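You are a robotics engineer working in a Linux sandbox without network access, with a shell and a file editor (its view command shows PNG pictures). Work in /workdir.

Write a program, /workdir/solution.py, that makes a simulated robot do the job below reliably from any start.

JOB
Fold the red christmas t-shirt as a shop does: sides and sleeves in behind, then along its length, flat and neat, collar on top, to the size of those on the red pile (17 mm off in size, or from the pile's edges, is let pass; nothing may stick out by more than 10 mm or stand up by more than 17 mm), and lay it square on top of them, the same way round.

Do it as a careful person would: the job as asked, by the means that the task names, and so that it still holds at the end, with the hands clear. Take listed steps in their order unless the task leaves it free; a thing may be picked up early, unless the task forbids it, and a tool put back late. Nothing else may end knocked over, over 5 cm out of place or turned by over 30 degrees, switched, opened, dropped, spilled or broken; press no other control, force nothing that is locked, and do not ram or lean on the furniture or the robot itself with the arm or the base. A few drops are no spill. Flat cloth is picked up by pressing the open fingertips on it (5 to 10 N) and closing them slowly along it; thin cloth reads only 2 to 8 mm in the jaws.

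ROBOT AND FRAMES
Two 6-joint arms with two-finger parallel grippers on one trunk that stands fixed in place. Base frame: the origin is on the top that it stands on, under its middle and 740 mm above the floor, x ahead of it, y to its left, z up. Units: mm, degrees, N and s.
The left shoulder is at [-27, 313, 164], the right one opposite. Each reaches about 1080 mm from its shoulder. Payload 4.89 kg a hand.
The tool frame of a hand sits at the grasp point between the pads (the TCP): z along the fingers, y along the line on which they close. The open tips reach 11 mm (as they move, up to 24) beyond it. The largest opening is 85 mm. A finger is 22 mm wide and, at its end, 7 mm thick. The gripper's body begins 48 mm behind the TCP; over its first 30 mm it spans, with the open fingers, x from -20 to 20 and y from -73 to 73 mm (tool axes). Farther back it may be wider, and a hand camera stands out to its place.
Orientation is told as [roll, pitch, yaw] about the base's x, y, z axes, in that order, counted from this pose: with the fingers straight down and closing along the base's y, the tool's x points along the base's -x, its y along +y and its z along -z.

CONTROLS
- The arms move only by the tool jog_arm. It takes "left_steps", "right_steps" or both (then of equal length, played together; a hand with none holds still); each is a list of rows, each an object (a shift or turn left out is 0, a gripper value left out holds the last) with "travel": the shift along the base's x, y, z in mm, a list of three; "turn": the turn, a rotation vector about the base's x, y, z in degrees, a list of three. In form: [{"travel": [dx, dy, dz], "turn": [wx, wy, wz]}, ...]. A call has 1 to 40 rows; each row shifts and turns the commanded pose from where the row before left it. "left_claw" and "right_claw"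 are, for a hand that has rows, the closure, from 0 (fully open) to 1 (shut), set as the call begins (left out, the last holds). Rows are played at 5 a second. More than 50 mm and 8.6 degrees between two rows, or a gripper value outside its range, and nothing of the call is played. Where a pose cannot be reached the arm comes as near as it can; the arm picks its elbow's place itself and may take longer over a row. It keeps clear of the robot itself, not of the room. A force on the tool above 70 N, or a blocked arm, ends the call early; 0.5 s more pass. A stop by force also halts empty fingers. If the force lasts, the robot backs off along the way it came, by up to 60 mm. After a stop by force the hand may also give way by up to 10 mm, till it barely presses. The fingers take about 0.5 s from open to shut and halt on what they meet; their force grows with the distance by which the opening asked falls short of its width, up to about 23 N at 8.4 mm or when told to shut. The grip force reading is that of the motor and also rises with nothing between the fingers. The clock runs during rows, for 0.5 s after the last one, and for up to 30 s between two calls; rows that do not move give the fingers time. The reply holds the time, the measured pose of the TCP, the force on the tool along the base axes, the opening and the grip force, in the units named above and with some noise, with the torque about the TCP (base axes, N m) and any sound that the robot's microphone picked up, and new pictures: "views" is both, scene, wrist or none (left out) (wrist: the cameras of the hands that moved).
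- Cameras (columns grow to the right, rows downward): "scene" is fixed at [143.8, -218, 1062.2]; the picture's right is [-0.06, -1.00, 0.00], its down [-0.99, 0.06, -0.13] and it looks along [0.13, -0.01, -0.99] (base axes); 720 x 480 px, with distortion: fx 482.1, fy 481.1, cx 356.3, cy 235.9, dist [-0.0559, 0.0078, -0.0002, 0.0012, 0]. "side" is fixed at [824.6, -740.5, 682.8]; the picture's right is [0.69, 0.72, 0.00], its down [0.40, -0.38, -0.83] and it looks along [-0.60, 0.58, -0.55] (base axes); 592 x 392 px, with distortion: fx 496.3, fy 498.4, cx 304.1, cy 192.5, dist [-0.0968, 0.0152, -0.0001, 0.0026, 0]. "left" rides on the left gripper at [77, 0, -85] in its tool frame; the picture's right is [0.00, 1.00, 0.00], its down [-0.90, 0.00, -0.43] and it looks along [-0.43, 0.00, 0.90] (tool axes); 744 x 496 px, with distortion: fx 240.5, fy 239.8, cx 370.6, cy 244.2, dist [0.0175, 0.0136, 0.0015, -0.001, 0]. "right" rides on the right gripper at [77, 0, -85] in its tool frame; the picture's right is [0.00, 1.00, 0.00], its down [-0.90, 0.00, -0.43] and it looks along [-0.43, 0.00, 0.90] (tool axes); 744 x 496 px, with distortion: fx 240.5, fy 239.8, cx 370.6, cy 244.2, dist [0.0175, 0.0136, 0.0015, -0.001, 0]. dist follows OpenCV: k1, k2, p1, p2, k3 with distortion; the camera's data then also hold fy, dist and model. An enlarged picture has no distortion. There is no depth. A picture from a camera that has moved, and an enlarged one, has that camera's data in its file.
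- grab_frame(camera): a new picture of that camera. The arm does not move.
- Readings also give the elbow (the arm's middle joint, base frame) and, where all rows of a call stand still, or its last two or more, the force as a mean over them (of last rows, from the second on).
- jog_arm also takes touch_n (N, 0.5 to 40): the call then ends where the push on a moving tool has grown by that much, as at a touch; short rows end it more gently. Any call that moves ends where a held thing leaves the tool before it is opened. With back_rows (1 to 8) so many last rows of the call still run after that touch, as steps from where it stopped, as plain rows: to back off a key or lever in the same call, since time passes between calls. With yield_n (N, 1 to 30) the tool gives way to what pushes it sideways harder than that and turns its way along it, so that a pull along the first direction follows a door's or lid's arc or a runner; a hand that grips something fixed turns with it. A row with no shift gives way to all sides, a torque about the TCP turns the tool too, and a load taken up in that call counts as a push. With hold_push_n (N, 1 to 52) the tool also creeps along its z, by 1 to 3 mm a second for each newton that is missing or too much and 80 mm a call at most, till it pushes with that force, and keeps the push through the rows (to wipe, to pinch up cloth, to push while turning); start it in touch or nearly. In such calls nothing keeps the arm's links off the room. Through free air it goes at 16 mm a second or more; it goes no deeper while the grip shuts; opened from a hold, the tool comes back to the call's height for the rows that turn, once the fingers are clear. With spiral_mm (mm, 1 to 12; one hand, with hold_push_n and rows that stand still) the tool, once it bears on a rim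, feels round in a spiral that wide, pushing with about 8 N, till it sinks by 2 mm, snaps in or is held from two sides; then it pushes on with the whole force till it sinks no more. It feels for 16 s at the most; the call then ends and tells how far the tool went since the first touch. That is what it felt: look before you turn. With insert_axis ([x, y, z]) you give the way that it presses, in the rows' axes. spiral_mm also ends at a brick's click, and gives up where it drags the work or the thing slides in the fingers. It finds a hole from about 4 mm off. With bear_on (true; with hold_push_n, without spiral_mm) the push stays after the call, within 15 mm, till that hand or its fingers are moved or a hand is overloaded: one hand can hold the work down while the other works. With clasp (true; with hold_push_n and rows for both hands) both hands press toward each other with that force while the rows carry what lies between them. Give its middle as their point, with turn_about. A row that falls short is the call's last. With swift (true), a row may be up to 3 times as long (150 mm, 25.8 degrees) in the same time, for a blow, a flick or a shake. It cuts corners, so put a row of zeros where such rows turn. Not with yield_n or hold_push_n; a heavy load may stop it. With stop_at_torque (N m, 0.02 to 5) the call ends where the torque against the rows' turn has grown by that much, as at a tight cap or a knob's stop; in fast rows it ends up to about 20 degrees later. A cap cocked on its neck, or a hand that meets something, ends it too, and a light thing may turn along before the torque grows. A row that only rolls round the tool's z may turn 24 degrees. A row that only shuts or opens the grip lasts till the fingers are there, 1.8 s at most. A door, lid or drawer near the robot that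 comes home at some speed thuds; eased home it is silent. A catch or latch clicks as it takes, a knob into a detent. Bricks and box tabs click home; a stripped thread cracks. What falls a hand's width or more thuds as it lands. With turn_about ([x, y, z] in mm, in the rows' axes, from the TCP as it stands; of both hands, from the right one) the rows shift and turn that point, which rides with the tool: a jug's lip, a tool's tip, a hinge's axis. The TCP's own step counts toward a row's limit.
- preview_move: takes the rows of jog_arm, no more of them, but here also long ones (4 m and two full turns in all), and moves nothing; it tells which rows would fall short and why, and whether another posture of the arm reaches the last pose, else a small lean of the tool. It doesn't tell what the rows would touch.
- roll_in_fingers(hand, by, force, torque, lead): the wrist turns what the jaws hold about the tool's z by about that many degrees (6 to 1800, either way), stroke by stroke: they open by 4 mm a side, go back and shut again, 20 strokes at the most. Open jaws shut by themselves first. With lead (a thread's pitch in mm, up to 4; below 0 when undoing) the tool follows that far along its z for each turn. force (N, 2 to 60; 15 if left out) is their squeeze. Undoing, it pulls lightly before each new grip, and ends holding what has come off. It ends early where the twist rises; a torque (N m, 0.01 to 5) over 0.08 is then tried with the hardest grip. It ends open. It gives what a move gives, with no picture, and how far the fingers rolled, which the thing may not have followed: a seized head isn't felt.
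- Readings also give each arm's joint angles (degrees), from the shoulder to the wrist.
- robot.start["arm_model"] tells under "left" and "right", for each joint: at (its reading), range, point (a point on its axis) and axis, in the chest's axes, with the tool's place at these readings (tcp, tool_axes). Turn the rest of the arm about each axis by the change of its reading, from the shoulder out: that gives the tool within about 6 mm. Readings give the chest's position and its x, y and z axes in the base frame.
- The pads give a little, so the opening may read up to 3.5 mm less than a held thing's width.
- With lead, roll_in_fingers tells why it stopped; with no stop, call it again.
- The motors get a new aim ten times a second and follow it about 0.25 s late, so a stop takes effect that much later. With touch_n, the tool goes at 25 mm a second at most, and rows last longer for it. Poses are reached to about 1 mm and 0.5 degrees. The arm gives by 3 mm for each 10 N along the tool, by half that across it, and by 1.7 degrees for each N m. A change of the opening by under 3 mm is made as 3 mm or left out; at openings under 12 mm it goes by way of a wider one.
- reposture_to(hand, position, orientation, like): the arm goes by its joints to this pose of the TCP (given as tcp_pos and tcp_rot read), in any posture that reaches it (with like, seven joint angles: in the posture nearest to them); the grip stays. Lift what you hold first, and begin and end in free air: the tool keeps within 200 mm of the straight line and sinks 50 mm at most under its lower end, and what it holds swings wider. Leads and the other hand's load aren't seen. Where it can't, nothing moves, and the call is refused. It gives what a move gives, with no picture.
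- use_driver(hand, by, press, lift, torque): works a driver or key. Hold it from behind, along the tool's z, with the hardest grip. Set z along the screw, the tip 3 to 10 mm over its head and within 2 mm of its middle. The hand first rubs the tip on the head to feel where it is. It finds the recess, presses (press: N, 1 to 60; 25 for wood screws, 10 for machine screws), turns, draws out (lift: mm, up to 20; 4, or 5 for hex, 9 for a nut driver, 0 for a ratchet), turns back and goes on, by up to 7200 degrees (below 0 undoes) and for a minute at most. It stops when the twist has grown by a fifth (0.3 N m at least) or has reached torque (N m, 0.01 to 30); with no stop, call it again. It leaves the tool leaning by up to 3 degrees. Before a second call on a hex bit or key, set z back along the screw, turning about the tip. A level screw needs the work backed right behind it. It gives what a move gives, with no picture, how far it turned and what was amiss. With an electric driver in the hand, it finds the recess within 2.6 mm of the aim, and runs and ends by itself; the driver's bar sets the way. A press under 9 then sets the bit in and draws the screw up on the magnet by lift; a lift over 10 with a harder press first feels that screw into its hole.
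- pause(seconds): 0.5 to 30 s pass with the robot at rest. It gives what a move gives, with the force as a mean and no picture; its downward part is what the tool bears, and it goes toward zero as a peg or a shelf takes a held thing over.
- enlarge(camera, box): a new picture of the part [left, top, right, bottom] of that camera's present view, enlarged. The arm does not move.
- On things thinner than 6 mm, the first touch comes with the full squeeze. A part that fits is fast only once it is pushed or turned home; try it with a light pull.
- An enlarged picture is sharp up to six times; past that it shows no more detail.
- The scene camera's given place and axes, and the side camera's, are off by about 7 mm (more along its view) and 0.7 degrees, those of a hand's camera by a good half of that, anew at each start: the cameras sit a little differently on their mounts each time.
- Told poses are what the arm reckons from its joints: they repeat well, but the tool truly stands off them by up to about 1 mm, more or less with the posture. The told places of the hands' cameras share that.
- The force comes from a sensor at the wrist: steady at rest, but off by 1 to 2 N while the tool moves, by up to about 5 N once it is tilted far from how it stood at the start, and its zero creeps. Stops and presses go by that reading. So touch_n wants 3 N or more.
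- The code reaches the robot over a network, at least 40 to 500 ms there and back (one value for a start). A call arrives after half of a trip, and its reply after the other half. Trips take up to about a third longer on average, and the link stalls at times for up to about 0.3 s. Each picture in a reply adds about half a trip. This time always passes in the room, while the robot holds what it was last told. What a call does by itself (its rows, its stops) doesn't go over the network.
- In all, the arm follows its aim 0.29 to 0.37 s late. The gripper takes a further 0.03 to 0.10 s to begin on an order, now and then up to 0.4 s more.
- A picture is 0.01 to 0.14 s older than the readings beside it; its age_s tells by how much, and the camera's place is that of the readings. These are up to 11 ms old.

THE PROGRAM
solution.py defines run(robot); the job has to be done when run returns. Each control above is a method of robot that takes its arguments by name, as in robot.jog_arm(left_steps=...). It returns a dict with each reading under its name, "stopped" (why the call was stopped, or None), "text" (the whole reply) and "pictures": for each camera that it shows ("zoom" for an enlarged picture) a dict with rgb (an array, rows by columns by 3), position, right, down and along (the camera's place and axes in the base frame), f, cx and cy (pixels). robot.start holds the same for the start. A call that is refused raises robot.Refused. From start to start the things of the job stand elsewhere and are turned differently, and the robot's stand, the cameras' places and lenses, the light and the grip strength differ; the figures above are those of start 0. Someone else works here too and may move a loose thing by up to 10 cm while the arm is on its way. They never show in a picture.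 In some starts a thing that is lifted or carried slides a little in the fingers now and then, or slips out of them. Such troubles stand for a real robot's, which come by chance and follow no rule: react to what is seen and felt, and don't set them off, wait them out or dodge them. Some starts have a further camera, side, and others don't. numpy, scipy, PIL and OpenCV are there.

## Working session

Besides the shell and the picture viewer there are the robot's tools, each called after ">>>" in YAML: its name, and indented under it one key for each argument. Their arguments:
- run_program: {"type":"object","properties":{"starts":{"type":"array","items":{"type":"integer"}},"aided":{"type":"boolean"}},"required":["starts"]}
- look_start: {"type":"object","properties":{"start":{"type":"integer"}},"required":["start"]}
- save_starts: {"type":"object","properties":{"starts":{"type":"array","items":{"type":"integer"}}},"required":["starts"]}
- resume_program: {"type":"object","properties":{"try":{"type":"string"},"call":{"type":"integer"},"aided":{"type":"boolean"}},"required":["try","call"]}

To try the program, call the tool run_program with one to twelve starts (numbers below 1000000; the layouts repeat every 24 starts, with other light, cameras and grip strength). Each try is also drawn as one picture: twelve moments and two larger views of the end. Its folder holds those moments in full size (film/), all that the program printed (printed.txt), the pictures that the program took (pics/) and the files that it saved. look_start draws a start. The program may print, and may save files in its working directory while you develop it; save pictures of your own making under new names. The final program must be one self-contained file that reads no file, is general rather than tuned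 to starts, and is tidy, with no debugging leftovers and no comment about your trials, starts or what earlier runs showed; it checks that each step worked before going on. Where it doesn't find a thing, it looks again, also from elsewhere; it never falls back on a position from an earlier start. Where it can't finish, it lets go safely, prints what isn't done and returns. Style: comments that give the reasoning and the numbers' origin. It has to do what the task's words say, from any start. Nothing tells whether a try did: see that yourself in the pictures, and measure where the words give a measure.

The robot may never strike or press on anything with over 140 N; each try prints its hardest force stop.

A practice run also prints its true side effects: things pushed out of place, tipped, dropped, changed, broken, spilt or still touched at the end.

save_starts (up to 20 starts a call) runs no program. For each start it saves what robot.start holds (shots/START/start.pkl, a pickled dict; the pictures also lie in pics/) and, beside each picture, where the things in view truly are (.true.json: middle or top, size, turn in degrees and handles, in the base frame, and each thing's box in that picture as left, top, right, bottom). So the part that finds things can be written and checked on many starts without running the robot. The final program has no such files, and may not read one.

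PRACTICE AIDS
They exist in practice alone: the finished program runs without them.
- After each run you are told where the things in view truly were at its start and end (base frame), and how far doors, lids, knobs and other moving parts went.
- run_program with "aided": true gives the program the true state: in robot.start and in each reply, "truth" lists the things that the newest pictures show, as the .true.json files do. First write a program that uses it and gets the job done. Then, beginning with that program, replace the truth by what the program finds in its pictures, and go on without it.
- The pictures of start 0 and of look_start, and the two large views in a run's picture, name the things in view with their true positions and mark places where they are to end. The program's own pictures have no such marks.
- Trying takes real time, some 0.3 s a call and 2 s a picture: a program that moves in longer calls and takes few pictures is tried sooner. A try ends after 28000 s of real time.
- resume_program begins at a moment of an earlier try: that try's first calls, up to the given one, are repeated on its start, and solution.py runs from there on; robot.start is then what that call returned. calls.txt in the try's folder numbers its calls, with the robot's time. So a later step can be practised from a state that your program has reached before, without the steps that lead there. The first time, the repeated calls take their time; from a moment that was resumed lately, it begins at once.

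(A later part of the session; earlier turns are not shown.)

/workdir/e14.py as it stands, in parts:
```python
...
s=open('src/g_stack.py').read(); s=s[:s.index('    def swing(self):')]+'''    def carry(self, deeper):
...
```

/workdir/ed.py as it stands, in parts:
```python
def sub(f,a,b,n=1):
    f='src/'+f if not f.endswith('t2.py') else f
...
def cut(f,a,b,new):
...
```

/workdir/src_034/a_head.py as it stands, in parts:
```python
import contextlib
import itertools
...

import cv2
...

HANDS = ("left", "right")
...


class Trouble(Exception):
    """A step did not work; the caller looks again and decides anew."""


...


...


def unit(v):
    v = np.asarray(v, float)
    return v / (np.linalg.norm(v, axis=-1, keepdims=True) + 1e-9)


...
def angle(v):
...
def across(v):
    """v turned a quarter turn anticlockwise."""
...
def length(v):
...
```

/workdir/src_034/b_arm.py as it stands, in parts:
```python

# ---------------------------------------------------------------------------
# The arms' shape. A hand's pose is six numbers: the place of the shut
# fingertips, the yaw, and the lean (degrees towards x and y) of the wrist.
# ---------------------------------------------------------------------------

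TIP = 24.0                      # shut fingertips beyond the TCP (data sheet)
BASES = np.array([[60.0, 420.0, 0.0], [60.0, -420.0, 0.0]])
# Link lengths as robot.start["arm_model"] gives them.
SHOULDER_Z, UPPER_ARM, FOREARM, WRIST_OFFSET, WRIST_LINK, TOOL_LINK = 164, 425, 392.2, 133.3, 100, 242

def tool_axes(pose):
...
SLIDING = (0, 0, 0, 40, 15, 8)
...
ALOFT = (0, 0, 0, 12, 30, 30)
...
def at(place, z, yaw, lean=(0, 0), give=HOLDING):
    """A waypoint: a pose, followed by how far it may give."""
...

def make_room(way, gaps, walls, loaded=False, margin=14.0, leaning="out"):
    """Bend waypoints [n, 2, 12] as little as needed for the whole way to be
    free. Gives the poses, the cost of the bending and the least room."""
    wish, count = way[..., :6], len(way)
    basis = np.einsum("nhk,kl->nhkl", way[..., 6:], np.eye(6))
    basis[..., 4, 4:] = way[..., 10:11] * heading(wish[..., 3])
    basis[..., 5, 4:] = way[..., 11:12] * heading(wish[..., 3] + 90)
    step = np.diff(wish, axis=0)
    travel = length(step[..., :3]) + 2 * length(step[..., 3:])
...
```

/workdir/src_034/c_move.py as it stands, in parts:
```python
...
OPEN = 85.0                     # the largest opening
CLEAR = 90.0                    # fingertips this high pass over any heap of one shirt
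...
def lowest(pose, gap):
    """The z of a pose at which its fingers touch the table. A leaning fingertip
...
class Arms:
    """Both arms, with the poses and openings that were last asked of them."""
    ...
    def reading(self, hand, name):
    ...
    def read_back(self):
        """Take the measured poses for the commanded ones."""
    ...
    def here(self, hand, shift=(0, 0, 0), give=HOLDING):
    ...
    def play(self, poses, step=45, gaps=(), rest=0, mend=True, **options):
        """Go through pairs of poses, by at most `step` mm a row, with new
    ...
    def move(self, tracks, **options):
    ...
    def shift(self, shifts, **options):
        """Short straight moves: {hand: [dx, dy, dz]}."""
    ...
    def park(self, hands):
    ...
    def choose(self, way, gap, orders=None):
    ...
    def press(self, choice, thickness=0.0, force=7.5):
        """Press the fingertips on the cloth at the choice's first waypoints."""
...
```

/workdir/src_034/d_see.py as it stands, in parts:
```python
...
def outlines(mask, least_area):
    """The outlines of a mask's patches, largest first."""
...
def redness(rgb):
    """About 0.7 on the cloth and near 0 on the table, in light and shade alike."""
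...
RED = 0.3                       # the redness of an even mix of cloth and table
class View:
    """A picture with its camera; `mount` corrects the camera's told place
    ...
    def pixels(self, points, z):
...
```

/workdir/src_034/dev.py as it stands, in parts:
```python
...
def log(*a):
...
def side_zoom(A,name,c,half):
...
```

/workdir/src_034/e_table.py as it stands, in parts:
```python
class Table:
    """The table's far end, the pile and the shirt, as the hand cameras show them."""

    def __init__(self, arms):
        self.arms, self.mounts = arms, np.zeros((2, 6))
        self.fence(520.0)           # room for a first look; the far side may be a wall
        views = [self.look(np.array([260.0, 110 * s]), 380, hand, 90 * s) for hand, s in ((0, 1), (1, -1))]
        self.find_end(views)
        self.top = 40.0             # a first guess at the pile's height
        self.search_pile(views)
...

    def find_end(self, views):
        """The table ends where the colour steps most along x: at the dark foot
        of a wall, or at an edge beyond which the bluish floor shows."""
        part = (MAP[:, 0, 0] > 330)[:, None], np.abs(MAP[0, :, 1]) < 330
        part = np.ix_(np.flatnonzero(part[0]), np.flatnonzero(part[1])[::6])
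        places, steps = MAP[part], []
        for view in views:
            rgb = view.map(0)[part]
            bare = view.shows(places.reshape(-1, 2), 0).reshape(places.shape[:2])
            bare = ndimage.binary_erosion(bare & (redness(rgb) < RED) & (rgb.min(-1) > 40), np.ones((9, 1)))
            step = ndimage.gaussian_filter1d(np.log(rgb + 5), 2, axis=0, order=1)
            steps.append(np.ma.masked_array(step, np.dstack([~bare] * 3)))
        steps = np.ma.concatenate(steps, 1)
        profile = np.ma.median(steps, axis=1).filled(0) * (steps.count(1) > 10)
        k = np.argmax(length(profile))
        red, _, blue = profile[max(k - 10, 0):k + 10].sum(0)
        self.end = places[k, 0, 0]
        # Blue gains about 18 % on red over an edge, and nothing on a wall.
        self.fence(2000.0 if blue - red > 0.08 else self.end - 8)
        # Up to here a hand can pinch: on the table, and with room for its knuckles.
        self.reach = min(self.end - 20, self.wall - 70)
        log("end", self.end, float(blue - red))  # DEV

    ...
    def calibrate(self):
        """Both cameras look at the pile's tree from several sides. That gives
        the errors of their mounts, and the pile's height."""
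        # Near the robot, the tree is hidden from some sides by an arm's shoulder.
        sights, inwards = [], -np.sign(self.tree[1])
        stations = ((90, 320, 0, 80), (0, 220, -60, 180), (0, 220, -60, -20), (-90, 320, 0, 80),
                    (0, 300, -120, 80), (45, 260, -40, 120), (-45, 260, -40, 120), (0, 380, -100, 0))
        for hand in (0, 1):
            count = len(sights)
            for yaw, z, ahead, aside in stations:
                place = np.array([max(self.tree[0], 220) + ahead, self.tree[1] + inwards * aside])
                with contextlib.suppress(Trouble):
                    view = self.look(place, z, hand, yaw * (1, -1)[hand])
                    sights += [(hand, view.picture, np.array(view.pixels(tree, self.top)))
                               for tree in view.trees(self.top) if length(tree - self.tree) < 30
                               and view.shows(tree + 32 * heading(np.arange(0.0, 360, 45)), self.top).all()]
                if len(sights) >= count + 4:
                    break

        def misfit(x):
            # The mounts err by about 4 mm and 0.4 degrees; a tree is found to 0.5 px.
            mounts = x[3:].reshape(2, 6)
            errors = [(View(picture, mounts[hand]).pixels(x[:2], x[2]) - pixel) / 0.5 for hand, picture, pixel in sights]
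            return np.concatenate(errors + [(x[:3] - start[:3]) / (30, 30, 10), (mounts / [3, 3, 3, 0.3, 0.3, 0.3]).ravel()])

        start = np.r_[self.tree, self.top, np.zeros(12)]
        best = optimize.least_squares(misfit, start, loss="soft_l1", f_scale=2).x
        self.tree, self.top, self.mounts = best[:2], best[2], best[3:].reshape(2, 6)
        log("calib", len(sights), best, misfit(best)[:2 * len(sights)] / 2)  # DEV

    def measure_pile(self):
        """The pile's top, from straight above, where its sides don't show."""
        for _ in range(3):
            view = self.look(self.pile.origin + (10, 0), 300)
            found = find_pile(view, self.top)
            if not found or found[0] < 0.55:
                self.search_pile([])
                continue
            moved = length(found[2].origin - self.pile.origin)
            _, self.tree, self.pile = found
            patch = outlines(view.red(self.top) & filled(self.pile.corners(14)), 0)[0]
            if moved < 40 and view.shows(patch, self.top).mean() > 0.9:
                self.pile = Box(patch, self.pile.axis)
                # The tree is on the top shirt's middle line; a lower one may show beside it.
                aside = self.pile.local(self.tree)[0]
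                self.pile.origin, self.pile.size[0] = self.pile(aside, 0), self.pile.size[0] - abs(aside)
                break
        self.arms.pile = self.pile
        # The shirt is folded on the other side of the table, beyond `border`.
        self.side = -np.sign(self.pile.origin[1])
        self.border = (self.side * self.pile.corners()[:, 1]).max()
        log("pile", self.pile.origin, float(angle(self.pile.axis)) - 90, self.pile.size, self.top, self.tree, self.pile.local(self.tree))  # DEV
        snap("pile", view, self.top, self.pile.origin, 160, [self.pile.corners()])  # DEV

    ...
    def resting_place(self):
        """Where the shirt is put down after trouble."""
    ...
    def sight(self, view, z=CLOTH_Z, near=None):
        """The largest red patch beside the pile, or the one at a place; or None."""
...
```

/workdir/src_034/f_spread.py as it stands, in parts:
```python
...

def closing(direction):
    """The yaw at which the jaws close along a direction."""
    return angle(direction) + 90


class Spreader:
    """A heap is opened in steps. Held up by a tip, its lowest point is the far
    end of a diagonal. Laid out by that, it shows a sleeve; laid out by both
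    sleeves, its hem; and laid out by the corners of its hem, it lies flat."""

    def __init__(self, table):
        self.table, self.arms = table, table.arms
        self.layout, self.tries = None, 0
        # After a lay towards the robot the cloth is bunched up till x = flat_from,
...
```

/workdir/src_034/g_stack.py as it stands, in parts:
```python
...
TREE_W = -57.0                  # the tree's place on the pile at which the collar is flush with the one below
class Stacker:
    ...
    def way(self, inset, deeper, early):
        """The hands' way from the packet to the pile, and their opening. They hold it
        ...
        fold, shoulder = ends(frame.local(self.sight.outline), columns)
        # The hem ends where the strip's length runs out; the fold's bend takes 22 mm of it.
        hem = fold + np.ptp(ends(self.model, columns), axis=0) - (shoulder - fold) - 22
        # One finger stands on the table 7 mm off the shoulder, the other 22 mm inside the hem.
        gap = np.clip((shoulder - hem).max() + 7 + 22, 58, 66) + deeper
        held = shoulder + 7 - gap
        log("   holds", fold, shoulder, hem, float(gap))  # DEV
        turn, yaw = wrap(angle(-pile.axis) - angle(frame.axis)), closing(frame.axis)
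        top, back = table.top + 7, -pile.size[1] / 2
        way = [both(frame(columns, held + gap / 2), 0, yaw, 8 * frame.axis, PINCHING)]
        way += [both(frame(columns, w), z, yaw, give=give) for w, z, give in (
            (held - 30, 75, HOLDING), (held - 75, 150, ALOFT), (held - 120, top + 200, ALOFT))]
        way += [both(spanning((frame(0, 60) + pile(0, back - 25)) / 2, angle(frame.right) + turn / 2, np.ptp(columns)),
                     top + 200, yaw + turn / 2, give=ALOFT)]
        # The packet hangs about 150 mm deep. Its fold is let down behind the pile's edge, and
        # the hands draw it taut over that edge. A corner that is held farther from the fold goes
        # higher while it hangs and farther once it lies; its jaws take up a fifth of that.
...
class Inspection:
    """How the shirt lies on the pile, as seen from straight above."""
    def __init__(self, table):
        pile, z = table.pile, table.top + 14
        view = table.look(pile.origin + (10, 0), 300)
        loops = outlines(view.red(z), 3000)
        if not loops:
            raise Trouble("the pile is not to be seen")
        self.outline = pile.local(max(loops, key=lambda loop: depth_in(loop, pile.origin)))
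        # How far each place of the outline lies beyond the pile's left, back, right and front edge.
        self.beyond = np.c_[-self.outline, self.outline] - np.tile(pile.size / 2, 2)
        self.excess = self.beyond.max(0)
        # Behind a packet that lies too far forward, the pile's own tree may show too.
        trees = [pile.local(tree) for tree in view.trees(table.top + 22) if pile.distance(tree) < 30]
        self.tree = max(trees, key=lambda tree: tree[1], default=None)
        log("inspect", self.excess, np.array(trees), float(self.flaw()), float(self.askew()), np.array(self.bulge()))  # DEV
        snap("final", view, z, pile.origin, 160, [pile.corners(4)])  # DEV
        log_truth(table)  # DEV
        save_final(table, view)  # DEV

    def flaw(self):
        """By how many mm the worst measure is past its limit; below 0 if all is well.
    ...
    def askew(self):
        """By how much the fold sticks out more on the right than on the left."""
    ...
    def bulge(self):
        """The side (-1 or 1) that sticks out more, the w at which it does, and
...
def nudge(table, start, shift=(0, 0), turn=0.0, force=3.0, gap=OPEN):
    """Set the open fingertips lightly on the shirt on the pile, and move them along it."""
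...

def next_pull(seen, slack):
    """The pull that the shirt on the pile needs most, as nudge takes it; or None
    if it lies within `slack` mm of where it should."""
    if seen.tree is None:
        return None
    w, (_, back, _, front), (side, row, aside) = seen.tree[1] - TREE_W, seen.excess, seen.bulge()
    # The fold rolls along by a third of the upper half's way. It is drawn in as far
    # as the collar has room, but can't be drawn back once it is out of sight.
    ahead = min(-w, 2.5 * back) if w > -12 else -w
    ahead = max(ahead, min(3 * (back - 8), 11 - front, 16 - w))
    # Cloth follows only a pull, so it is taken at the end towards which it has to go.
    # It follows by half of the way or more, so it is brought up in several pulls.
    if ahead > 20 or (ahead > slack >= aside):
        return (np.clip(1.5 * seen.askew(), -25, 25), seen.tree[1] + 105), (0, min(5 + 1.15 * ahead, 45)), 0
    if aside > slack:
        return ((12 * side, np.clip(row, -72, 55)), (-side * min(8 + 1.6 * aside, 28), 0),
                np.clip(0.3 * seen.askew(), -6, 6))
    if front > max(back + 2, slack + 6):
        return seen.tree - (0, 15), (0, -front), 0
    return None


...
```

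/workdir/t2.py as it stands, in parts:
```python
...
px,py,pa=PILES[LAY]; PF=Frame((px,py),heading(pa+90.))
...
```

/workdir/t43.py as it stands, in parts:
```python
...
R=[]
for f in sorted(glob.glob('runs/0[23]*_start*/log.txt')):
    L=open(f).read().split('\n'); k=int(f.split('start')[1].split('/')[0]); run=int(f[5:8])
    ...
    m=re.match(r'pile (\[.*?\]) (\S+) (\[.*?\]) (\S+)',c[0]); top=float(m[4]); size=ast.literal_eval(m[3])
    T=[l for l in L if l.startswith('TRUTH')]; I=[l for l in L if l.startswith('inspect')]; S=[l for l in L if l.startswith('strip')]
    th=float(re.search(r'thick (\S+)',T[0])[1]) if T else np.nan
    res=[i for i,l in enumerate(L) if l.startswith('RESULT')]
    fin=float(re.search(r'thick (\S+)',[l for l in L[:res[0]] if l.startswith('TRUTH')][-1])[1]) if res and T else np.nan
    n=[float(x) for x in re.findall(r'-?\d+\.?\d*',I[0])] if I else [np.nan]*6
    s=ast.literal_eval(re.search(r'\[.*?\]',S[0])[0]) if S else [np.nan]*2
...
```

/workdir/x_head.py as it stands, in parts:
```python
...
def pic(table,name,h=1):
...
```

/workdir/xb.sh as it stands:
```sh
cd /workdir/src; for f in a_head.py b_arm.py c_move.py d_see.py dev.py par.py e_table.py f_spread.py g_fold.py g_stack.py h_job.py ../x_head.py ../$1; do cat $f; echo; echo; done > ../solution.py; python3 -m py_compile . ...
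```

```bash
cd /workdir; sed -i "s/T=\[l for l in L if l.startswith('TRUTH')\]/T=[l for l in L if l.startswith('TRUTH') and 'thick' in l]/; s/for l in L\[:res\[0\]\] if l.startswith('TRUTH')/for l in L[:res[0]] if l.startswith('TRUTH') and 'thick' in l/; s/if I else \[np.nan\]\*6/+[np.nan]*6 if I else [np.nan]*6/; s/runs\/0\[23\]\*_start/runs\/0[23][0-9]_start/" t43.py; python3 t43.py
```

```text
120 top 35.4175 3.885907498041266 [(np.float64(36.0), np.float64(3.0)), (np.float64(35.0), np.float64(4.4))]
first 0 11 r 0.28 slope 0.46 mean 39.5 sd 3.2
first 1 20 r -0.64 slope -1.28 mean 45.4 sd 6.2
final 0 10 r 0.09 slope 0.1 mean 32.6 sd 2.2
final 1 17 r -0.78 slope -0.91 mean 36.8 sd 3.6
back 0 11 r -0.49 slope -1.24 mean 17.6 sd 5.0
back 1 20 r -0.2 slope -0.48 mean 16.0 sd 7.3
tree 0 11 r 0.06 slope 0.2 mean -85.1 sd 6.1
tree 1 20 r -0.13 slope -0.65 mean -80.4 sd 15.0
stripw 0 35 r -0.09 slope -0.51 mean 188.6 sd 17.1
stripw 1 61 r 0.03 slope 0.07 mean 186.0 sd 7.8
stripl 0 35 r 0.66 slope 1.46 mean 445.0 sd 6.9
stripl 1 61 r 0.33 slope 0.64 mean 438.9 sd 5.7
pilew 0 50 r 0.18 slope 0.07 mean 180.4 sd 1.1
pilew 1 70 r -0.47 slope -0.17 mean 180.7 sd 1.6
pilel 0 50 r 0.18 slope 0.07 mean 215.6 sd 1.2
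pilel 1 70 r -0.47 slope -0.2 mean 220.5 sd 1.9
[[31, 124, 0, 35, 44, 32, 26, -87], [31, 139, 0, 35, 34, 33, 26, -87], [32, 148, 0, 35, 37, 34, 20, -88], [34, 171, 0, 36, 36, 30, 13, -82], [32, 156, 0, 37, 39, 37, 18, -90], [32, 151, 0, 38, 44, 32, 12, -76], [34, 189, 0, 38, 38, 29, 17, -82], [34, 169, 0, 38, 39, 32, 14, -88], [31, 120, 0, 39, 44, 32, 10, -78], [34, 168, 0, 40, 41, nan, 21, -98], [32, 163, 0, 41, 39, 35, 16, -80], [32, 159, 1, 30, 50, nan, 15, -65], [32, 154, 1, 30, 60, 37, 24, -83], [34, 181, 1, 30, 49, 44, 23, -94], [34, 184, 1, 31, 48, 44, 17, -91], [31, 137, 1, 31, 43, 41, 5, -46], [34, 178, 1, 32, 54, 36, 26, -80], [32, 162, 1, 33, 39, 35, 23, -80], [32, 155, 1, 33, 57, 38, 12, -78], [31, 136, 1, 35, 47, 37, 12, -99], [34, 173, 1, 35, 45, 37, 13, -95], [31, 125, 1, 35, 46, 36, 12, -92], [34, 185, 1, 36, 40, 36, 10, -56], [31, 128, 1, 36, 43, 36, 11, -67], [32, 152, 1, 36, 45, 32, 19, -76], [31, 130, 1, 36, 42, nan, 24, -88], [32, 158, 1, 37, 35, 34, 28, -90], [31, 142, 1, 37, 38, 38, 1, -56], [34, 188, 1, 38, 44, nan, 24, -102], [32, 153, 1, 39, 43, 34, 7, -82], [34, 190, 1, 42, 39, 30, 14, -88]]
```

```bash
cd /workdir; cat > e_037.py <<'EOF'
from ed import *
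sub('a_head.py','''def unit(v):''','''class Snagged(Trouble):
    """The shirt hangs from a fingertip of an open hand."""

    def __init__(self, hand):
        super().__init__("the shirt is caught on a finger of the %s hand" % HANDS[hand])
        self.hand = hand


def unit(v):''')
cut('e_table.py','''        def misfit(x):''','''    def measure_pile''','''        def misfit(x, top, doubt):
            # The mounts err by about 4 mm and 0.4 degrees; a tree is found to 0.5 px.
            mounts = x[3:].reshape(2, 6)
            errors = [(View(picture, mounts[hand]).pixels(x[:2], x[2]) - pixel) / 0.5 for hand, picture, pixel in sights]
            return np.concatenate(errors + [(x[:3] - (*self.tree, top)) / (30, 30, doubt),
                                            (mounts / [3, 3, 3, 0.3, 0.3, 0.3]).ravel()])

        def solve(top, doubt):
            best = optimize.least_squares(misfit, np.r_[self.tree, top, np.zeros(12)], loss="soft_l1", f_scale=2, args=(top, doubt)).x
            self.tree, self.top, self.mounts = best[:2], best[2], best[3:].reshape(2, 6)
            log("calib", len(sights), best, misfit(best, top, doubt)[:2 * len(sights)] / 2)  # DEV

        # Pictures at one tilt can't tell a higher pile from a lower camera; a touch can.
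        solve(self.top, 10)
        with contextlib.suppress(Trouble):
            solve(self.touch_pile() - PRINT_DEPTH, 0.3)

    def touch_pile(self):
        """The height at which the fingertips bear on the pile's middle."""
        arms = self.arms
        choice = arms.choose([[at(self.pile.origin, self.top - 6, closing(self.pile.right), give=SLIDING)]], 22)
        (hand,) = choice.hands
        arms.press(choice, 28, 4.5)
        arms.read_back()
        height = arms.poses[hand, 2] - lowest(arms.poses[hand], choice.gap)
        log("touch", float(height), float(self.top), arms.reading(hand, "wrist_force"), arms.poses[hand])  # DEV
        arms.shift({hand: (0, 0, 50)})
        # The pictures err by about 4 mm; a touch three times as far off has met something else.
        if abs(height - PRINT_DEPTH - self.top) > 12:
            raise Trouble("the pile is not felt where it is seen")
        return height

''')
sub('e_table.py','''class Table:
''','''# ---------------------------------------------------------------------------
# The table
# ---------------------------------------------------------------------------

PRINT_DEPTH = 6.6               # a folded shirt's print lies this far below the height at which it bears a finger


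class Table:
''')
sub('e_table.py','''    def find_end(self, views):''','''    def snagged(self, hand):
        """Whether cloth shows at the fingertips of a hand that is high above the bare table."""
        view, pose = self.view(hand), self.arms.poses[hand]
        line = pose[:3] + np.outer(np.linspace(-60, 60, 25), tool_axes(pose)[1])
        columns, rows = (np.round(v).astype(int) for v in view.pixels(line[:, :2], line[:, 2:]))
        red = redness(cv2.GaussianBlur(np.float32(view.picture["rgb"]), (0, 0), 2))[rows, columns] > RED
        if red.any(): log("snag", hand, int(red.sum()))  # DEV
        return red.sum() > 2

    def find_end(self, views):''')
cut('f_spread.py','''def closing(direction):''','''class Spreader''','')
sub('b_arm.py','''def make_room(''','''def closing(direction):
    """The yaw at which the jaws close along a direction."""
    return angle(direction) + 90


def make_room(''')
sub('g_stack.py','top, back = table.top + 7, -pile.size[1] / 2','top, back = table.top + PRINT_DEPTH + 3, -pile.size[1] / 2')
sub('g_stack.py','''        loops = outlines(view.red(z), 3000)
        if not loops:
            raise Trouble("the pile is not to be seen")
''','''        for hand in (0, 1):
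            if table.snagged(hand):
                raise Snagged(hand)
        loops = outlines(view.red(z), 3000)
        if not loops:
            raise Trouble("the pile is not to be seen")
''')
sub('g_stack.py','''        self.excess = self.beyond.max(0)
''','''        self.excess = self.beyond.max(0)
        # With one more shirt on it, the pile looks larger by 4 mm or more at some place.
        if self.excess.max() < 1.5:
            raise Trouble("the shirt is not on the pile")
''')
cut('g_stack.py','def next_pull(',None,'''def next_pull(seen, slack, tried):
    """The pull that the shirt on the pile needs most, as nudge takes it; or None if it lies
    within `slack` mm of where it should. `tried` gathers the bulges that were pulled at."""
    if seen.tree is None:
        return None
    w, (_, back, _, front), (side, row, aside) = seen.tree[1] - TREE_W, seen.excess, seen.bulge()
    # The fold rolls along by a third of the upper half's way. It is drawn in as far
    # as the collar has room, but can't be drawn back once it is out of sight.
    ahead = min(-w, 2.5 * back) if w > -12 else -w
    ahead = max(ahead, min(3 * (back - 8), 11 - front, 16 - w))
    # A bulge that a pull has left as it was belongs to the lower half; more pulls would pleat the upper.
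    if any(side == s and abs(row - r) < 30 and abs(aside - a) < 1.5 for s, r, a in tried):
        aside = 0
    # Cloth follows only a pull, so it is taken at the end towards which it has to go.
    # It follows once some 9 mm of slack are taken up, and may need several pulls.
    if ahead > 20 or (ahead > slack + 2 and aside <= slack):
        return (np.clip(1.5 * seen.askew(), -25, 25), seen.tree[1] + 105), (0, min(9 + 1.05 * ahead, 45)), 0
    if aside > slack:
        tried.append((side, row, aside))
        return ((12 * side, np.clip(row, -72, 55)), (-side * min(8 + 1.6 * aside, 28), 0),
                np.clip(0.3 * seen.askew(), -6, 6))
    if front > max(back + 2, slack + 6):
        return seen.tree - (0, 15), (0, -front), 0
    return None


# The puffed fold is patted down across its width, and then the chest: (place, force, opening).
PATS = (((0, -85), 4.5, OPEN), ((0, -82), 7.0, 30), ((-58, -85), 6.0, 44), ((58, -85), 6.0, 44), ((0, -25), 7.0, OPEN))


def square_up(table):
    """Turning the packet over has left its upper half short, the collar curled and
    the fold puffed up. Open fingertips put that right; gives the last Inspection."""
    seen, tried = Inspection(table), []
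    for pulls, slack in ((7, 4), (3, 5), (3, 5)):
        for count in range(pulls):
            pull = next_pull(seen, slack, tried)
            if pull is None:
                break
            nudge(table, *pull)
            seen = Inspection(table)
        if seen.tree is None or (count == 0 and pulls == 3):
            break
        nudge(table, (0, seen.tree[1] + 148), (0, 4))       # the collar
        for place, force, gap in PATS:
            nudge(table, place, force=force, gap=gap)
        seen = Inspection(table)
        # More pulls mend a near miss only.
        if not 0 <= seen.flaw() < 8:
            break
    side_zoom(table.arms, "final", (*table.pile.origin, 50), 150)  # DEV
    log("RESULT", float(seen.flaw()))  # DEV
    return seen


def strip_off(table, hand):
    """Free a snagged hand: it trails the shirt over the table, the other hand holds
    that down, and the fingers draw out along their own length."""
    arms, place, away = table.arms, table.resting_place(), unit(BASES[hand, :2] * (0, 1))
    arms.gaps[hand], arms.holding = OPEN, [hand]
    yaw = 90 if arms.poses[hand, 3] > 0 else -90
    arms.park([1 - hand])
    arms.move({hand: [arms.here(hand, (0, 0, 420 - arms.poses[hand, 2]), ALOFT)] + [
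        at(place + far * away, z, yaw, lean * away, ALOFT) for far, z, lean in ((-110, 400, 0), (-60, 250, 10), (95, 75, 40))]})
    arms.press(arms.choose([[at(place, 0, closing(across(away)), give=SLIDING)]], 22, [(1 - hand,)]), 12, 30)
    side_zoom(arms, "pin", (*place, 50), 200)  # DEV
    with contextlib.suppress(Trouble):      # the robot's stop by force limits the pull
        for _ in range(14):
            target = arms.poses.copy()
            target[hand, :3] -= 12 * tool_axes(target[hand])[2]
            arms.play([target], step=6)
    side_zoom(arms, "pulled", (*place, 50), 200)  # DEV
    arms.holding = []
    arms.shift({1 - hand: (0, 0, CLEAR)})
    arms.park((0, 1))
''')
sub('g_stack.py','''    for pulls, slack in ((7, 4), (3, 5), (3, 5)):
        for count in range(pulls):''','''    for again, (pulls, slack) in enumerate(((7, 4), (3, 5), (3, 5))):
        for count in range(pulls):''')
sub('g_stack.py','(count == 0 and pulls == 3)','(again and count == 0)')
EOF
python3 e_037.py
cat > x1.py <<'EOF'
def exp(arms,table):
    arms.shift({1:(0,0,50)})
    try: Inspection(table)
    except Snagged as s:
        log('snagged',s.hand); strip_off(table,s.hand); log('after',table.snagged(0),table.snagged(1)); pic(table,'end')
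EOF
cat > x2.py <<'EOF'
def run(robot):
    try:
        arms=Arms(robot); table=Table(arms); log('snagged',table.snagged(0),table.snagged(1))
    except Exception as e: log('EXC',traceback.format_exc()[-900:])
EOF
sh xb.sh x2.py; grep -B12 "^TROUBLE the fingers" runs/034_start173/log.txt | grep -E "^(hem|TROUBLE|   pinch|   lay_by)|pinch" | cut -c1-170 | head -20; grep -n "def \|pile" fake.py | head -40
```

```text
hem 0.91 0.91 -1000 [0, 1] [330, -60.2] [0.16, 0.99]
   pinch/press 263.6 | [154,-46,0,-10,2,0] F[-2,1,2] 28.3/0 | [445,-93,-1,-10,-1,0] F[-1,-1,5] 28.1/0
   pinch/press 264.7 | [154,-46,-2,-10,2,0] F[-2,2,6] 28.3/0 | [445,-93,-2,-10,-1,0] F[-1,0,6] 28.3/0
   lay_by_hem/pinch 271.3 | [154,-46,-1,-10,2,0] F[-1,1,5] 0.0/31 | [445,-93,-1,-10,-1,0] F[-1,0,6] 2.9/17
   pinch/release 273.5 | [154,-46,-1,-10,2,0] F[-1,0,0] 28.1/0 | [445,-93,-1,-10,-1,0] F[-1,0,0] 28.1/0
   pinch/release 275.9 | [149,-75,49,-10,2,0] F[0,1,-1] 28.1/0 | [439,-123,49,-10,-1,0] F[0,0,-1] 28.1/0
TROUBLE the fingers did not catch the cloth ['lay_by_hem:1469', 'pinch:537']
hem 1.24 1.24 -1000 [0, 1] [330, -60.2] [0.16, 0.99]
   pinch/press 290.4 | [155,-44,0,-10,2,0] F[-1,1,2] 27.6/0 | [443,-93,-1,-10,-1,0] F[-1,0,8] 28.1/1
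   pinch/press 291.5 | [155,-44,-2,-10,2,0] F[-1,2,6] 27.6/0 | [443,-93,-1,-10,-1,0] F[-1,0,8] 28.1/0
   lay_by_hem/pinch 293.4 | [155,-44,-1,-10,2,0] F[-1,0,4] 0.0/35 | [443,-93,0,-10,-1,0] F[1,0,6] 2.9/43
   pinch/release 295.2 | [155,-44,-1,-10,2,0] F[0,0,-1] 28.1/0 | [443,-93,0,-10,-1,0] F[0,0,1] 28.1/0
   pinch/release 297.7 | [150,-73,49,-10,2,0] F[0,0,0] 28.1/0 | [437,-122,50,-10,-1,0] F[-1,0,0] 28.1/0
TROUBLE the fingers did not catch the cloth ['lay_by_hem:1469', 'pinch:537']
hem 1.41 1.41 -1000 [0, 1] [330, -60.2] [0.16, 0.99]
   pinch/press 312.2 | [157,-43,0,-11,2,0] F[-1,0,1] 28.3/0 | [447,-90,-1,-11,-1,0] F[-3,0,7] 28.1/0
   pinch/press 313.3 | [157,-43,-2,-11,2,0] F[-2,2,8] 28.3/0 | [447,-90,-1,-11,-1,0] F[-3,0,6] 28.1/0
   lay_by_hem/pinch 315.2 | [157,-43,-2,-11,2,0] F[-2,1,6] 0.0/35 | [447,-90,0,-11,-1,0] F[-1,-1,7] 3.1/43
   pinch/release 317.4 | [157,-43,-2,-11,2,0] F[0,0,0] 28.1/0 | [447,-90,0,-11,-1,0] F[-1,0,0] 28.1/0
   pinch/release 319.9 | [151,-73,48,-11,2,0] F[0,0,-1] 28.1/0 | [442,-119,50,-11,-1,0] F[-1,0,0] 28.3/0
6:    def __init__(s,k):
8:    def jog_arm(s,**k):
21:    def grab_frame(s,camera): return dict(s.st,pictures=s.start['pictures'])
22:    def preview_move(s,**k):
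24:    def enlarge(s,**k): raise Exception('no')
```

>>> run_program:
  starts: [184,190,168,185]
  aided: true

```text
start 184: the program ran to its end; ended at 95 s after 61 calls; force stops 0; side effects: none; picture: runs/037_start184/film.png
truly, at the start (base frame, mm): red christmas t-shirt middle [257.0, 42.0, 26.0], its own corners (two of the hem, then the upper outer ends) [[276.0, 43.0, 1.0], [222.0, 82.0, 1.0], [187.0, 106.0, 5.0], [347.0, 2.0, 1.0]], the middle of its top edge [210.0, 147.0, 1.0], 24% lying open; folded red t-shirt middle [267.0, -276.0, 31.0], turned -99.0 degrees; folded red t-shirt middle [277.0, -279.0, 10.0], turned -101.0 degrees
truly, at the end (base frame, mm): red christmas t-shirt middle [257.0, 42.0, 26.0], its own corners (two of the hem, then the upper outer ends) [[276.0, 43.0, 1.0], [222.0, 82.0, 1.0], [187.0, 106.0, 5.0], [347.0, 2.0, 1.0]], the middle of its top edge [210.0, 147.0, 1.0], 24% lying open; folded red t-shirt middle [267.0, -276.0, 31.0], turned -99.0 degrees; folded red t-shirt middle [277.0, -279.0, 10.0], turned -101.0 degrees

start 190: the program ran to its end; ended at 74 s after 55 calls; force stops 0; side effects: none; picture: runs/037_start190/film.png
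truly, at the start (base frame, mm): red christmas t-shirt middle [158.0, 199.0, 26.0], its own corners (two of the hem, then the upper outer ends) [[172.0, 186.0, 1.0], [164.0, 253.0, 1.0], [158.0, 294.0, 5.0], [190.0, 106.0, 1.0]], the middle of its top edge [203.0, 305.0, 1.0], 24% lying open
truly, at the end (base frame, mm): red christmas t-shirt middle [158.0, 199.0, 26.0], its own corners (two of the hem, then the upper outer ends) [[172.0, 186.0, 1.0], [164.0, 253.0, 1.0], [158.0, 294.0, 5.0], [190.0, 106.0, 1.0]], the middle of its top edge [203.0, 305.0, 1.0], 24% lying open; folded red t-shirt middle [126.0, -223.0, 31.0], turned -105.0 degrees; folded red t-shirt middle [135.0, -223.0, 10.0], turned -107.0 degrees

start 168: the program ran to its end; ended at 96 s after 58 calls; force stops 0; side effects: none; picture: runs/037_start168/film.png
truly, at the start (base frame, mm): red christmas t-shirt middle [228.0, -138.0, 26.0], its own corners (two of the hem, then the upper outer ends) [[211.0, -130.0, 1.0], [241.0, -189.0, 1.0], [260.0, -227.0, 5.0], [167.0, -60.0, 1.0]], the middle of its top edge [220.0, -252.0, 1.0], 24% lying open
truly, at the end (base frame, mm): red christmas t-shirt middle [228.0, -138.0, 26.0], its own corners (two of the hem, then the upper outer ends) [[211.0, -130.0, 1.0], [241.0, -189.0, 1.0], [260.0, -227.0, 5.0], [167.0, -60.0, 1.0]], the middle of its top edge [220.0, -252.0, 1.0], 24% lying open; folded red t-shirt middle [128.0, 219.0, 31.0], turned 116.0 degrees; folded red t-shirt middle [121.0, 214.0, 10.0], turned 114.0 degrees

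start 185: the program ran to its end; ended at 84 s after 53 calls; force stops 0; side effects: none; picture: runs/037_start185/film.png
truly, at the start (base frame, mm): red christmas t-shirt middle [220.0, 128.0, 26.0], its own corners (two of the hem, then the upper outer ends) [[238.0, 123.0, 1.0], [199.0, 177.0, 1.0], [173.0, 210.0, 5.0], [293.0, 62.0, 1.0]], the middle of its top edge [207.0, 242.0, 1.0], 24% lying open
truly, at the end (base frame, mm): red christmas t-shirt middle [220.0, 128.0, 26.0], its own corners (two of the hem, then the upper outer ends) [[238.0, 123.0, 1.0], [199.0, 177.0, 1.0], [173.0, 210.0, 5.0], [293.0, 62.0, 1.0]], the middle of its top edge [207.0, 242.0, 1.0], 24% lying open; folded red t-shirt middle [106.0, -210.0, 31.0], turned -87.0 degrees; folded red t-shirt middle [117.0, -204.0, 10.0], turned -89.0 degrees
```

```bash
cd /workdir; for k in 184 190 168 185; do grep -E "^(calib|touch|pile|snag|EXC|    !)|touch_pile" runs/037_start$k/log.txt | cut -c1-190; done
```

```text
calib 8 [211, -267, 31, -2, 3, 0, -0, -0, -0, -0, -1, -1, 0, 0, 0] [0.15, 0.06, -0.21, 0.46, -0.02, 0.1, 0.04, -0.66, -0.08, 0.08, -0.23, 0.11, 0.17, -0.13, 0.21, -0.13]
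   touch_pile/press 79.9 | [340,567,260,0,0,0] F[0,0,0] 85.1/0 | [266,-275,85,-8,10,0] F[0,0,-1] 21.8/0
   touch_pile/press 81.3 | [340,567,260,0,0,0] F[0,0,0] 85.1/0 | [266,-275,55,-8,10,0] F[0,0,1] 21.8/0
   touch_pile/press 82.4 | [340,567,260,0,0,0] F[0,0,0] 85.1/0 | [266,-275,54,-8,10,0] F[0,0,1] 21.8/0
   touch_pile/press 83.5 | [340,567,260,0,0,0] F[0,0,0] 85.1/0 | [266,-275,51,-8,10,0] F[0,0,1] 21.8/0
   touch_pile/press 84.6 | [340,567,260,0,0,0] F[0,0,0] 85.1/0 | [266,-275,48,-8,10,0] F[1,-1,0] 21.8/0
   touch_pile/press 85.7 | [340,567,260,0,0,0] F[0,0,0] 85.1/0 | [266,-275,45,-8,10,0] F[1,0,0] 21.8/0
   touch_pile/press 86.8 | [340,567,260,0,0,0] F[0,0,0] 85.1/0 | [266,-275,42,-8,10,0] F[0,-1,0] 21.8/0
   touch_pile/press 87.9 | [340,567,260,0,0,0] F[0,0,0] 85.1/0 | [266,-275,39,-8,10,0] F[-1,0,3] 21.8/0
touch 38.1 31.0 [-0.8, -0.4, 3.3] [266, -274, 40, -8, 9, 1]
   calibrate/touch_pile 89.7 | [340,567,260,0,0,0] F[0,0,0] 85.1/0 | [266,-274,90,-8,13,1] F[-1,-1,0] 21.8/0
calib 8 [211, -267, 32, -2, 3, -0, -0, -0, -0, -0, -1, -1, 0, 0, 0] [0.16, 0.06, -0.23, 0.47, -0.02, 0.1, 0.06, -0.66, -0.1, 0.08, -0.2, 0.1, 0.17, -0.12, 0.21, -0.14]
pile [269.2, -276] -98.7 [181.5, 221.2] 31.5 [210.6, -267] [0, -59.3]
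snagged False False
calib 8 [71, -207, 42, 2, 2, -4, 0, 0, 0, 3, 1, 5, -0, 0, 0] [0.35, -0, -0.37, -0.04, -0.03, 0.33, 0.36, -0.31, 0.08, 0, -0.31, -0.07, 0.11, 0.29, 0.31, -0.15]
   touch_pile/press 55.8 | [114,-220,94,-17,-1,3] F[0,0,0] 22.3/0 | [357,-655,259,0,6,-15] F[0,0,1] 85.2/0
   touch_pile/press 56.9 | [114,-220,64,-17,-1,3] F[0,0,0] 22.3/0 | [357,-655,259,0,6,-15] F[0,0,0] 85.2/0
   touch_pile/press 57.8 | [114,-220,63,-17,-1,3] F[0,0,0] 22.3/0 | [357,-655,259,0,6,-15] F[0,0,1] 85.2/0
   touch_pile/press 58.8 | [114,-220,60,-17,-1,3] F[0,0,0] 22.3/0 | [357,-655,259,0,6,-15] F[0,0,1] 85.2/0
   touch_pile/press 59.7 | [114,-220,57,-17,-1,3] F[0,0,0] 22.3/0 | [357,-655,259,0,6,-15] F[0,0,1] 85.2/0
   touch_pile/press 60.6 | [114,-220,54,-17,-1,3] F[0,0,0] 22.3/0 | [357,-655,259,0,6,-15] F[0,0,1] 85.2/0
   touch_pile/press 61.5 | [114,-220,51,-17,-1,3] F[0,0,0] 22.3/0 | [357,-655,259,0,6,-15] F[0,0,1] 85.2/0
   touch_pile/press 62.5 | [114,-220,48,-17,-1,3] F[0,0,0] 22.3/0 | [357,-655,259,0,6,-15] F[0,0,0] 85.2/0
   touch_pile/press 63.4 | [114,-220,45,-17,-1,3] F[0,0,0] 22.3/0 | [357,-655,259,0,6,-15] F[0,0,1] 85.2/0
   touch_pile/press 64.3 | [114,-220,42,-17,-1,3] F[0,0,0] 22.3/0 | [357,-655,259,0,6,-15] F[0,0,1] 85.2/0
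   touch_pile/press 65.2 | [114,-220,39,-17,-1,3] F[0,1,3] 22.3/0 | [357,-655,259,0,6,-15] F[0,0,1] 85.2/0
   touch_pile/press 66.1 | [114,-220,37,-17,-1,3] F[0,1,4] 22.3/1 | [357,-655,259,0,6,-15] F[0,0,1] 85.2/0
touch 38.1 41.6 [-0.3, 0.6, 3.9] [113, -220, 39, -17, -1, 3]
   calibrate/touch_pile 67.4 | [113,-220,89,-17,-1,3] F[0,0,0] 22.3/0 | [348,-667,260,0,6,-15] F[0,1,0] 85.2/0
calib 8 [70, -208, 32, 2, -0, 4, 0, 0, 0, 3, -0, 15, -0, 0, 0] [0.22, -0.04, -0.01, -0.09, -0.27, 0.33, 0.26, -0.31, 0.17, -0.1, -0.53, 0.08, 0.15, 0.22, 0.36, -0.2]
pile [128.3, -222.4] -104.6 [181.8, 221.2] 31.6 [69.8, -207.2] [0, -60.5]
snagged False False
calib 8 [180, 243, 40, -1, -2, 3, 0, -0, 0, 3, 0, -2, 0, 0, 0] [-0.1, 0.14, -0.08, -0.14, 0.16, 0.08, 0.04, -0.17, -0.03, -0.03, 0.02, 0.08, 0.21, 0.07, -0.08, -0.1]
   touch_pile/press 73.2 | [345,642,258,0,1,13] F[0,2,-1] 85.2/0 | [133,216,93,32,-5,-5] F[0,0,-1] 21.6/0
   touch_pile/press 74.7 | [345,642,258,0,1,13] F[0,2,-1] 85.2/0 | [133,216,63,32,-5,-5] F[0,0,0] 21.6/0
   touch_pile/press 75.9 | [345,642,258,0,1,13] F[0,2,0] 85.2/0 | [133,216,62,32,-5,-5] F[0,0,0] 21.6/0
   touch_pile/press 77.1 | [345,642,258,0,1,13] F[0,2,0] 85.2/0 | [133,216,59,32,-5,-5] F[0,0,0] 21.6/0
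   touch_pile/press 78.3 | [345,642,258,0,1,13] F[0,2,-1] 85.2/0 | [133,216,56,32,-5,-5] F[0,0,0] 21.6/0
   touch_pile/press 79.6 | [345,642,258,0,1,13] F[0,2,0] 85.2/0 | [133,216,53,32,-5,-5] F[0,0,0] 21.6/0
   touch_pile/press 80.8 | [345,642,258,0,1,13] F[-1,2,0] 85.2/0 | [133,216,50,32,-5,-5] F[0,0,0] 21.6/0
   touch_pile/press 82.0 | [345,642,258,0,1,13] F[0,2,0] 85.2/0 | [133,216,47,32,-5,-5] F[0,0,0] 21.6/0
   touch_pile/press 83.3 | [345,642,258,0,1,13] F[0,2,0] 85.2/0 | [133,216,44,32,-5,-5] F[0,0,0] 21.6/0
   touch_pile/press 84.5 | [345,642,258,0,1,13] F[0,2,-1] 85.2/0 | [133,216,41,32,-5,-5] F[0,0,1] 21.6/0
   touch_pile/press 85.7 | [345,642,258,0,1,13] F[0,2,0] 85.2/0 | [133,216,38,32,-5,-5] F[-1,-1,3] 22.0/0
touch 38.5 40.1 [-0.8, -0.9, 3.2] [134, 216, 40, 32, -4, -5]
   calibrate/touch_pile 87.7 | [350,663,258,0,1,13] F[0,2,-1] 85.2/0 | [134,216,90,32,-5,-5] F[0,0,0] 21.6/0
calib 8 [180, 244, 32, 0, -3, 9, 0, -0, 0, 3, -1, 4, 0, 0, -0] [-0.27, 0.02, 0.27, 0, 0.07, -0.05, -0.04, -0.09, 0.08, 0.01, -0.21, 0.05, 0.47, -0.17, -0.1, 0.03]
pile [129.7, 218.1] -243.4 [182.7, 218.6] 31.9 [179.8, 243.1] [0, -56]
snagged False False
calib 8 [51, -213, 37, 1, -1, -0, 0, 0, 0, 3, 2, -0, -0, 0, 0] [0.13, -0.26, 0.04, -0.03, 0.04, 0.26, -0.2, -0.14, -0.15, -0.04, 0, 0.27, 0.1, 0.03, 0.23, -0.25]
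   touch_pile/press 64.8 | [107,-207,89,-177,0,2] F[-1,0,-1] 22.0/0 | [357,-642,259,0,6,-13] F[-1,1,-1] 85.3/0
   touch_pile/press 66.1 | [107,-207,59,-177,0,2] F[0,0,0] 22.0/0 | [357,-642,259,0,6,-13] F[-1,1,-1] 85.3/0
   touch_pile/press 67.2 | [107,-207,58,-177,0,2] F[0,0,0] 22.0/0 | [357,-642,259,0,6,-13] F[-1,1,-1] 85.3/0
   touch_pile/press 68.3 | [107,-207,55,-177,0,2] F[0,1,0] 22.0/0 | [357,-642,259,0,6,-13] F[-1,1,-1] 85.3/0
   touch_pile/press 69.4 | [107,-207,52,-177,0,2] F[0,0,0] 22.0/0 | [357,-642,259,0,6,-13] F[-1,1,-1] 85.3/0
   touch_pile/press 70.5 | [107,-207,49,-177,0,2] F[0,0,0] 22.0/0 | [357,-642,259,0,6,-13] F[-1,1,-1] 85.3/0
   touch_pile/press 71.5 | [107,-207,46,-177,0,2] F[-1,0,0] 22.0/0 | [357,-642,259,0,6,-13] F[-1,1,-1] 85.3/0
   touch_pile/press 72.6 | [107,-207,43,-177,0,2] F[-1,0,0] 22.0/0 | [357,-642,259,0,6,-13] F[-1,1,-1] 85.3/0
   touch_pile/press 73.7 | [107,-207,40,-177,0,2] F[-1,0,2] 22.3/0 | [357,-642,259,0,6,-13] F[0,1,-1] 85.3/0
   touch_pile/press 74.8 | [107,-207,37,-177,0,2] F[-1,1,3] 22.3/1 | [357,-642,259,0,6,-13] F[-1,1,-1] 85.3/0
touch 38.2 37.1 [-1, 0.8, 2.9] [106, -207, 38, -177, 0, 2]
   calibrate/touch_pile 76.5 | [106,-207,88,-177,0,2] F[0,0,0] 22.3/0 | [347,-658,259,0,6,-14] F[0,1,0] 85.3/0
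calib 8 [50, -213, 32, 1, -3, 4, 0, 0, 0, 2, 1, 4, -0, 0, 0] [0.09, -0.27, 0.25, -0.06, -0.11, 0.24, -0.26, -0.12, -0.01, -0.1, -0.17, 0.41, 0.09, -0.01, 0.26, -0.35]
pile [111.1, -209.2] -85.7 [180.8, 221.7] 31.6 [50.6, -213.8] [-0, -60.7]
snagged False False
```

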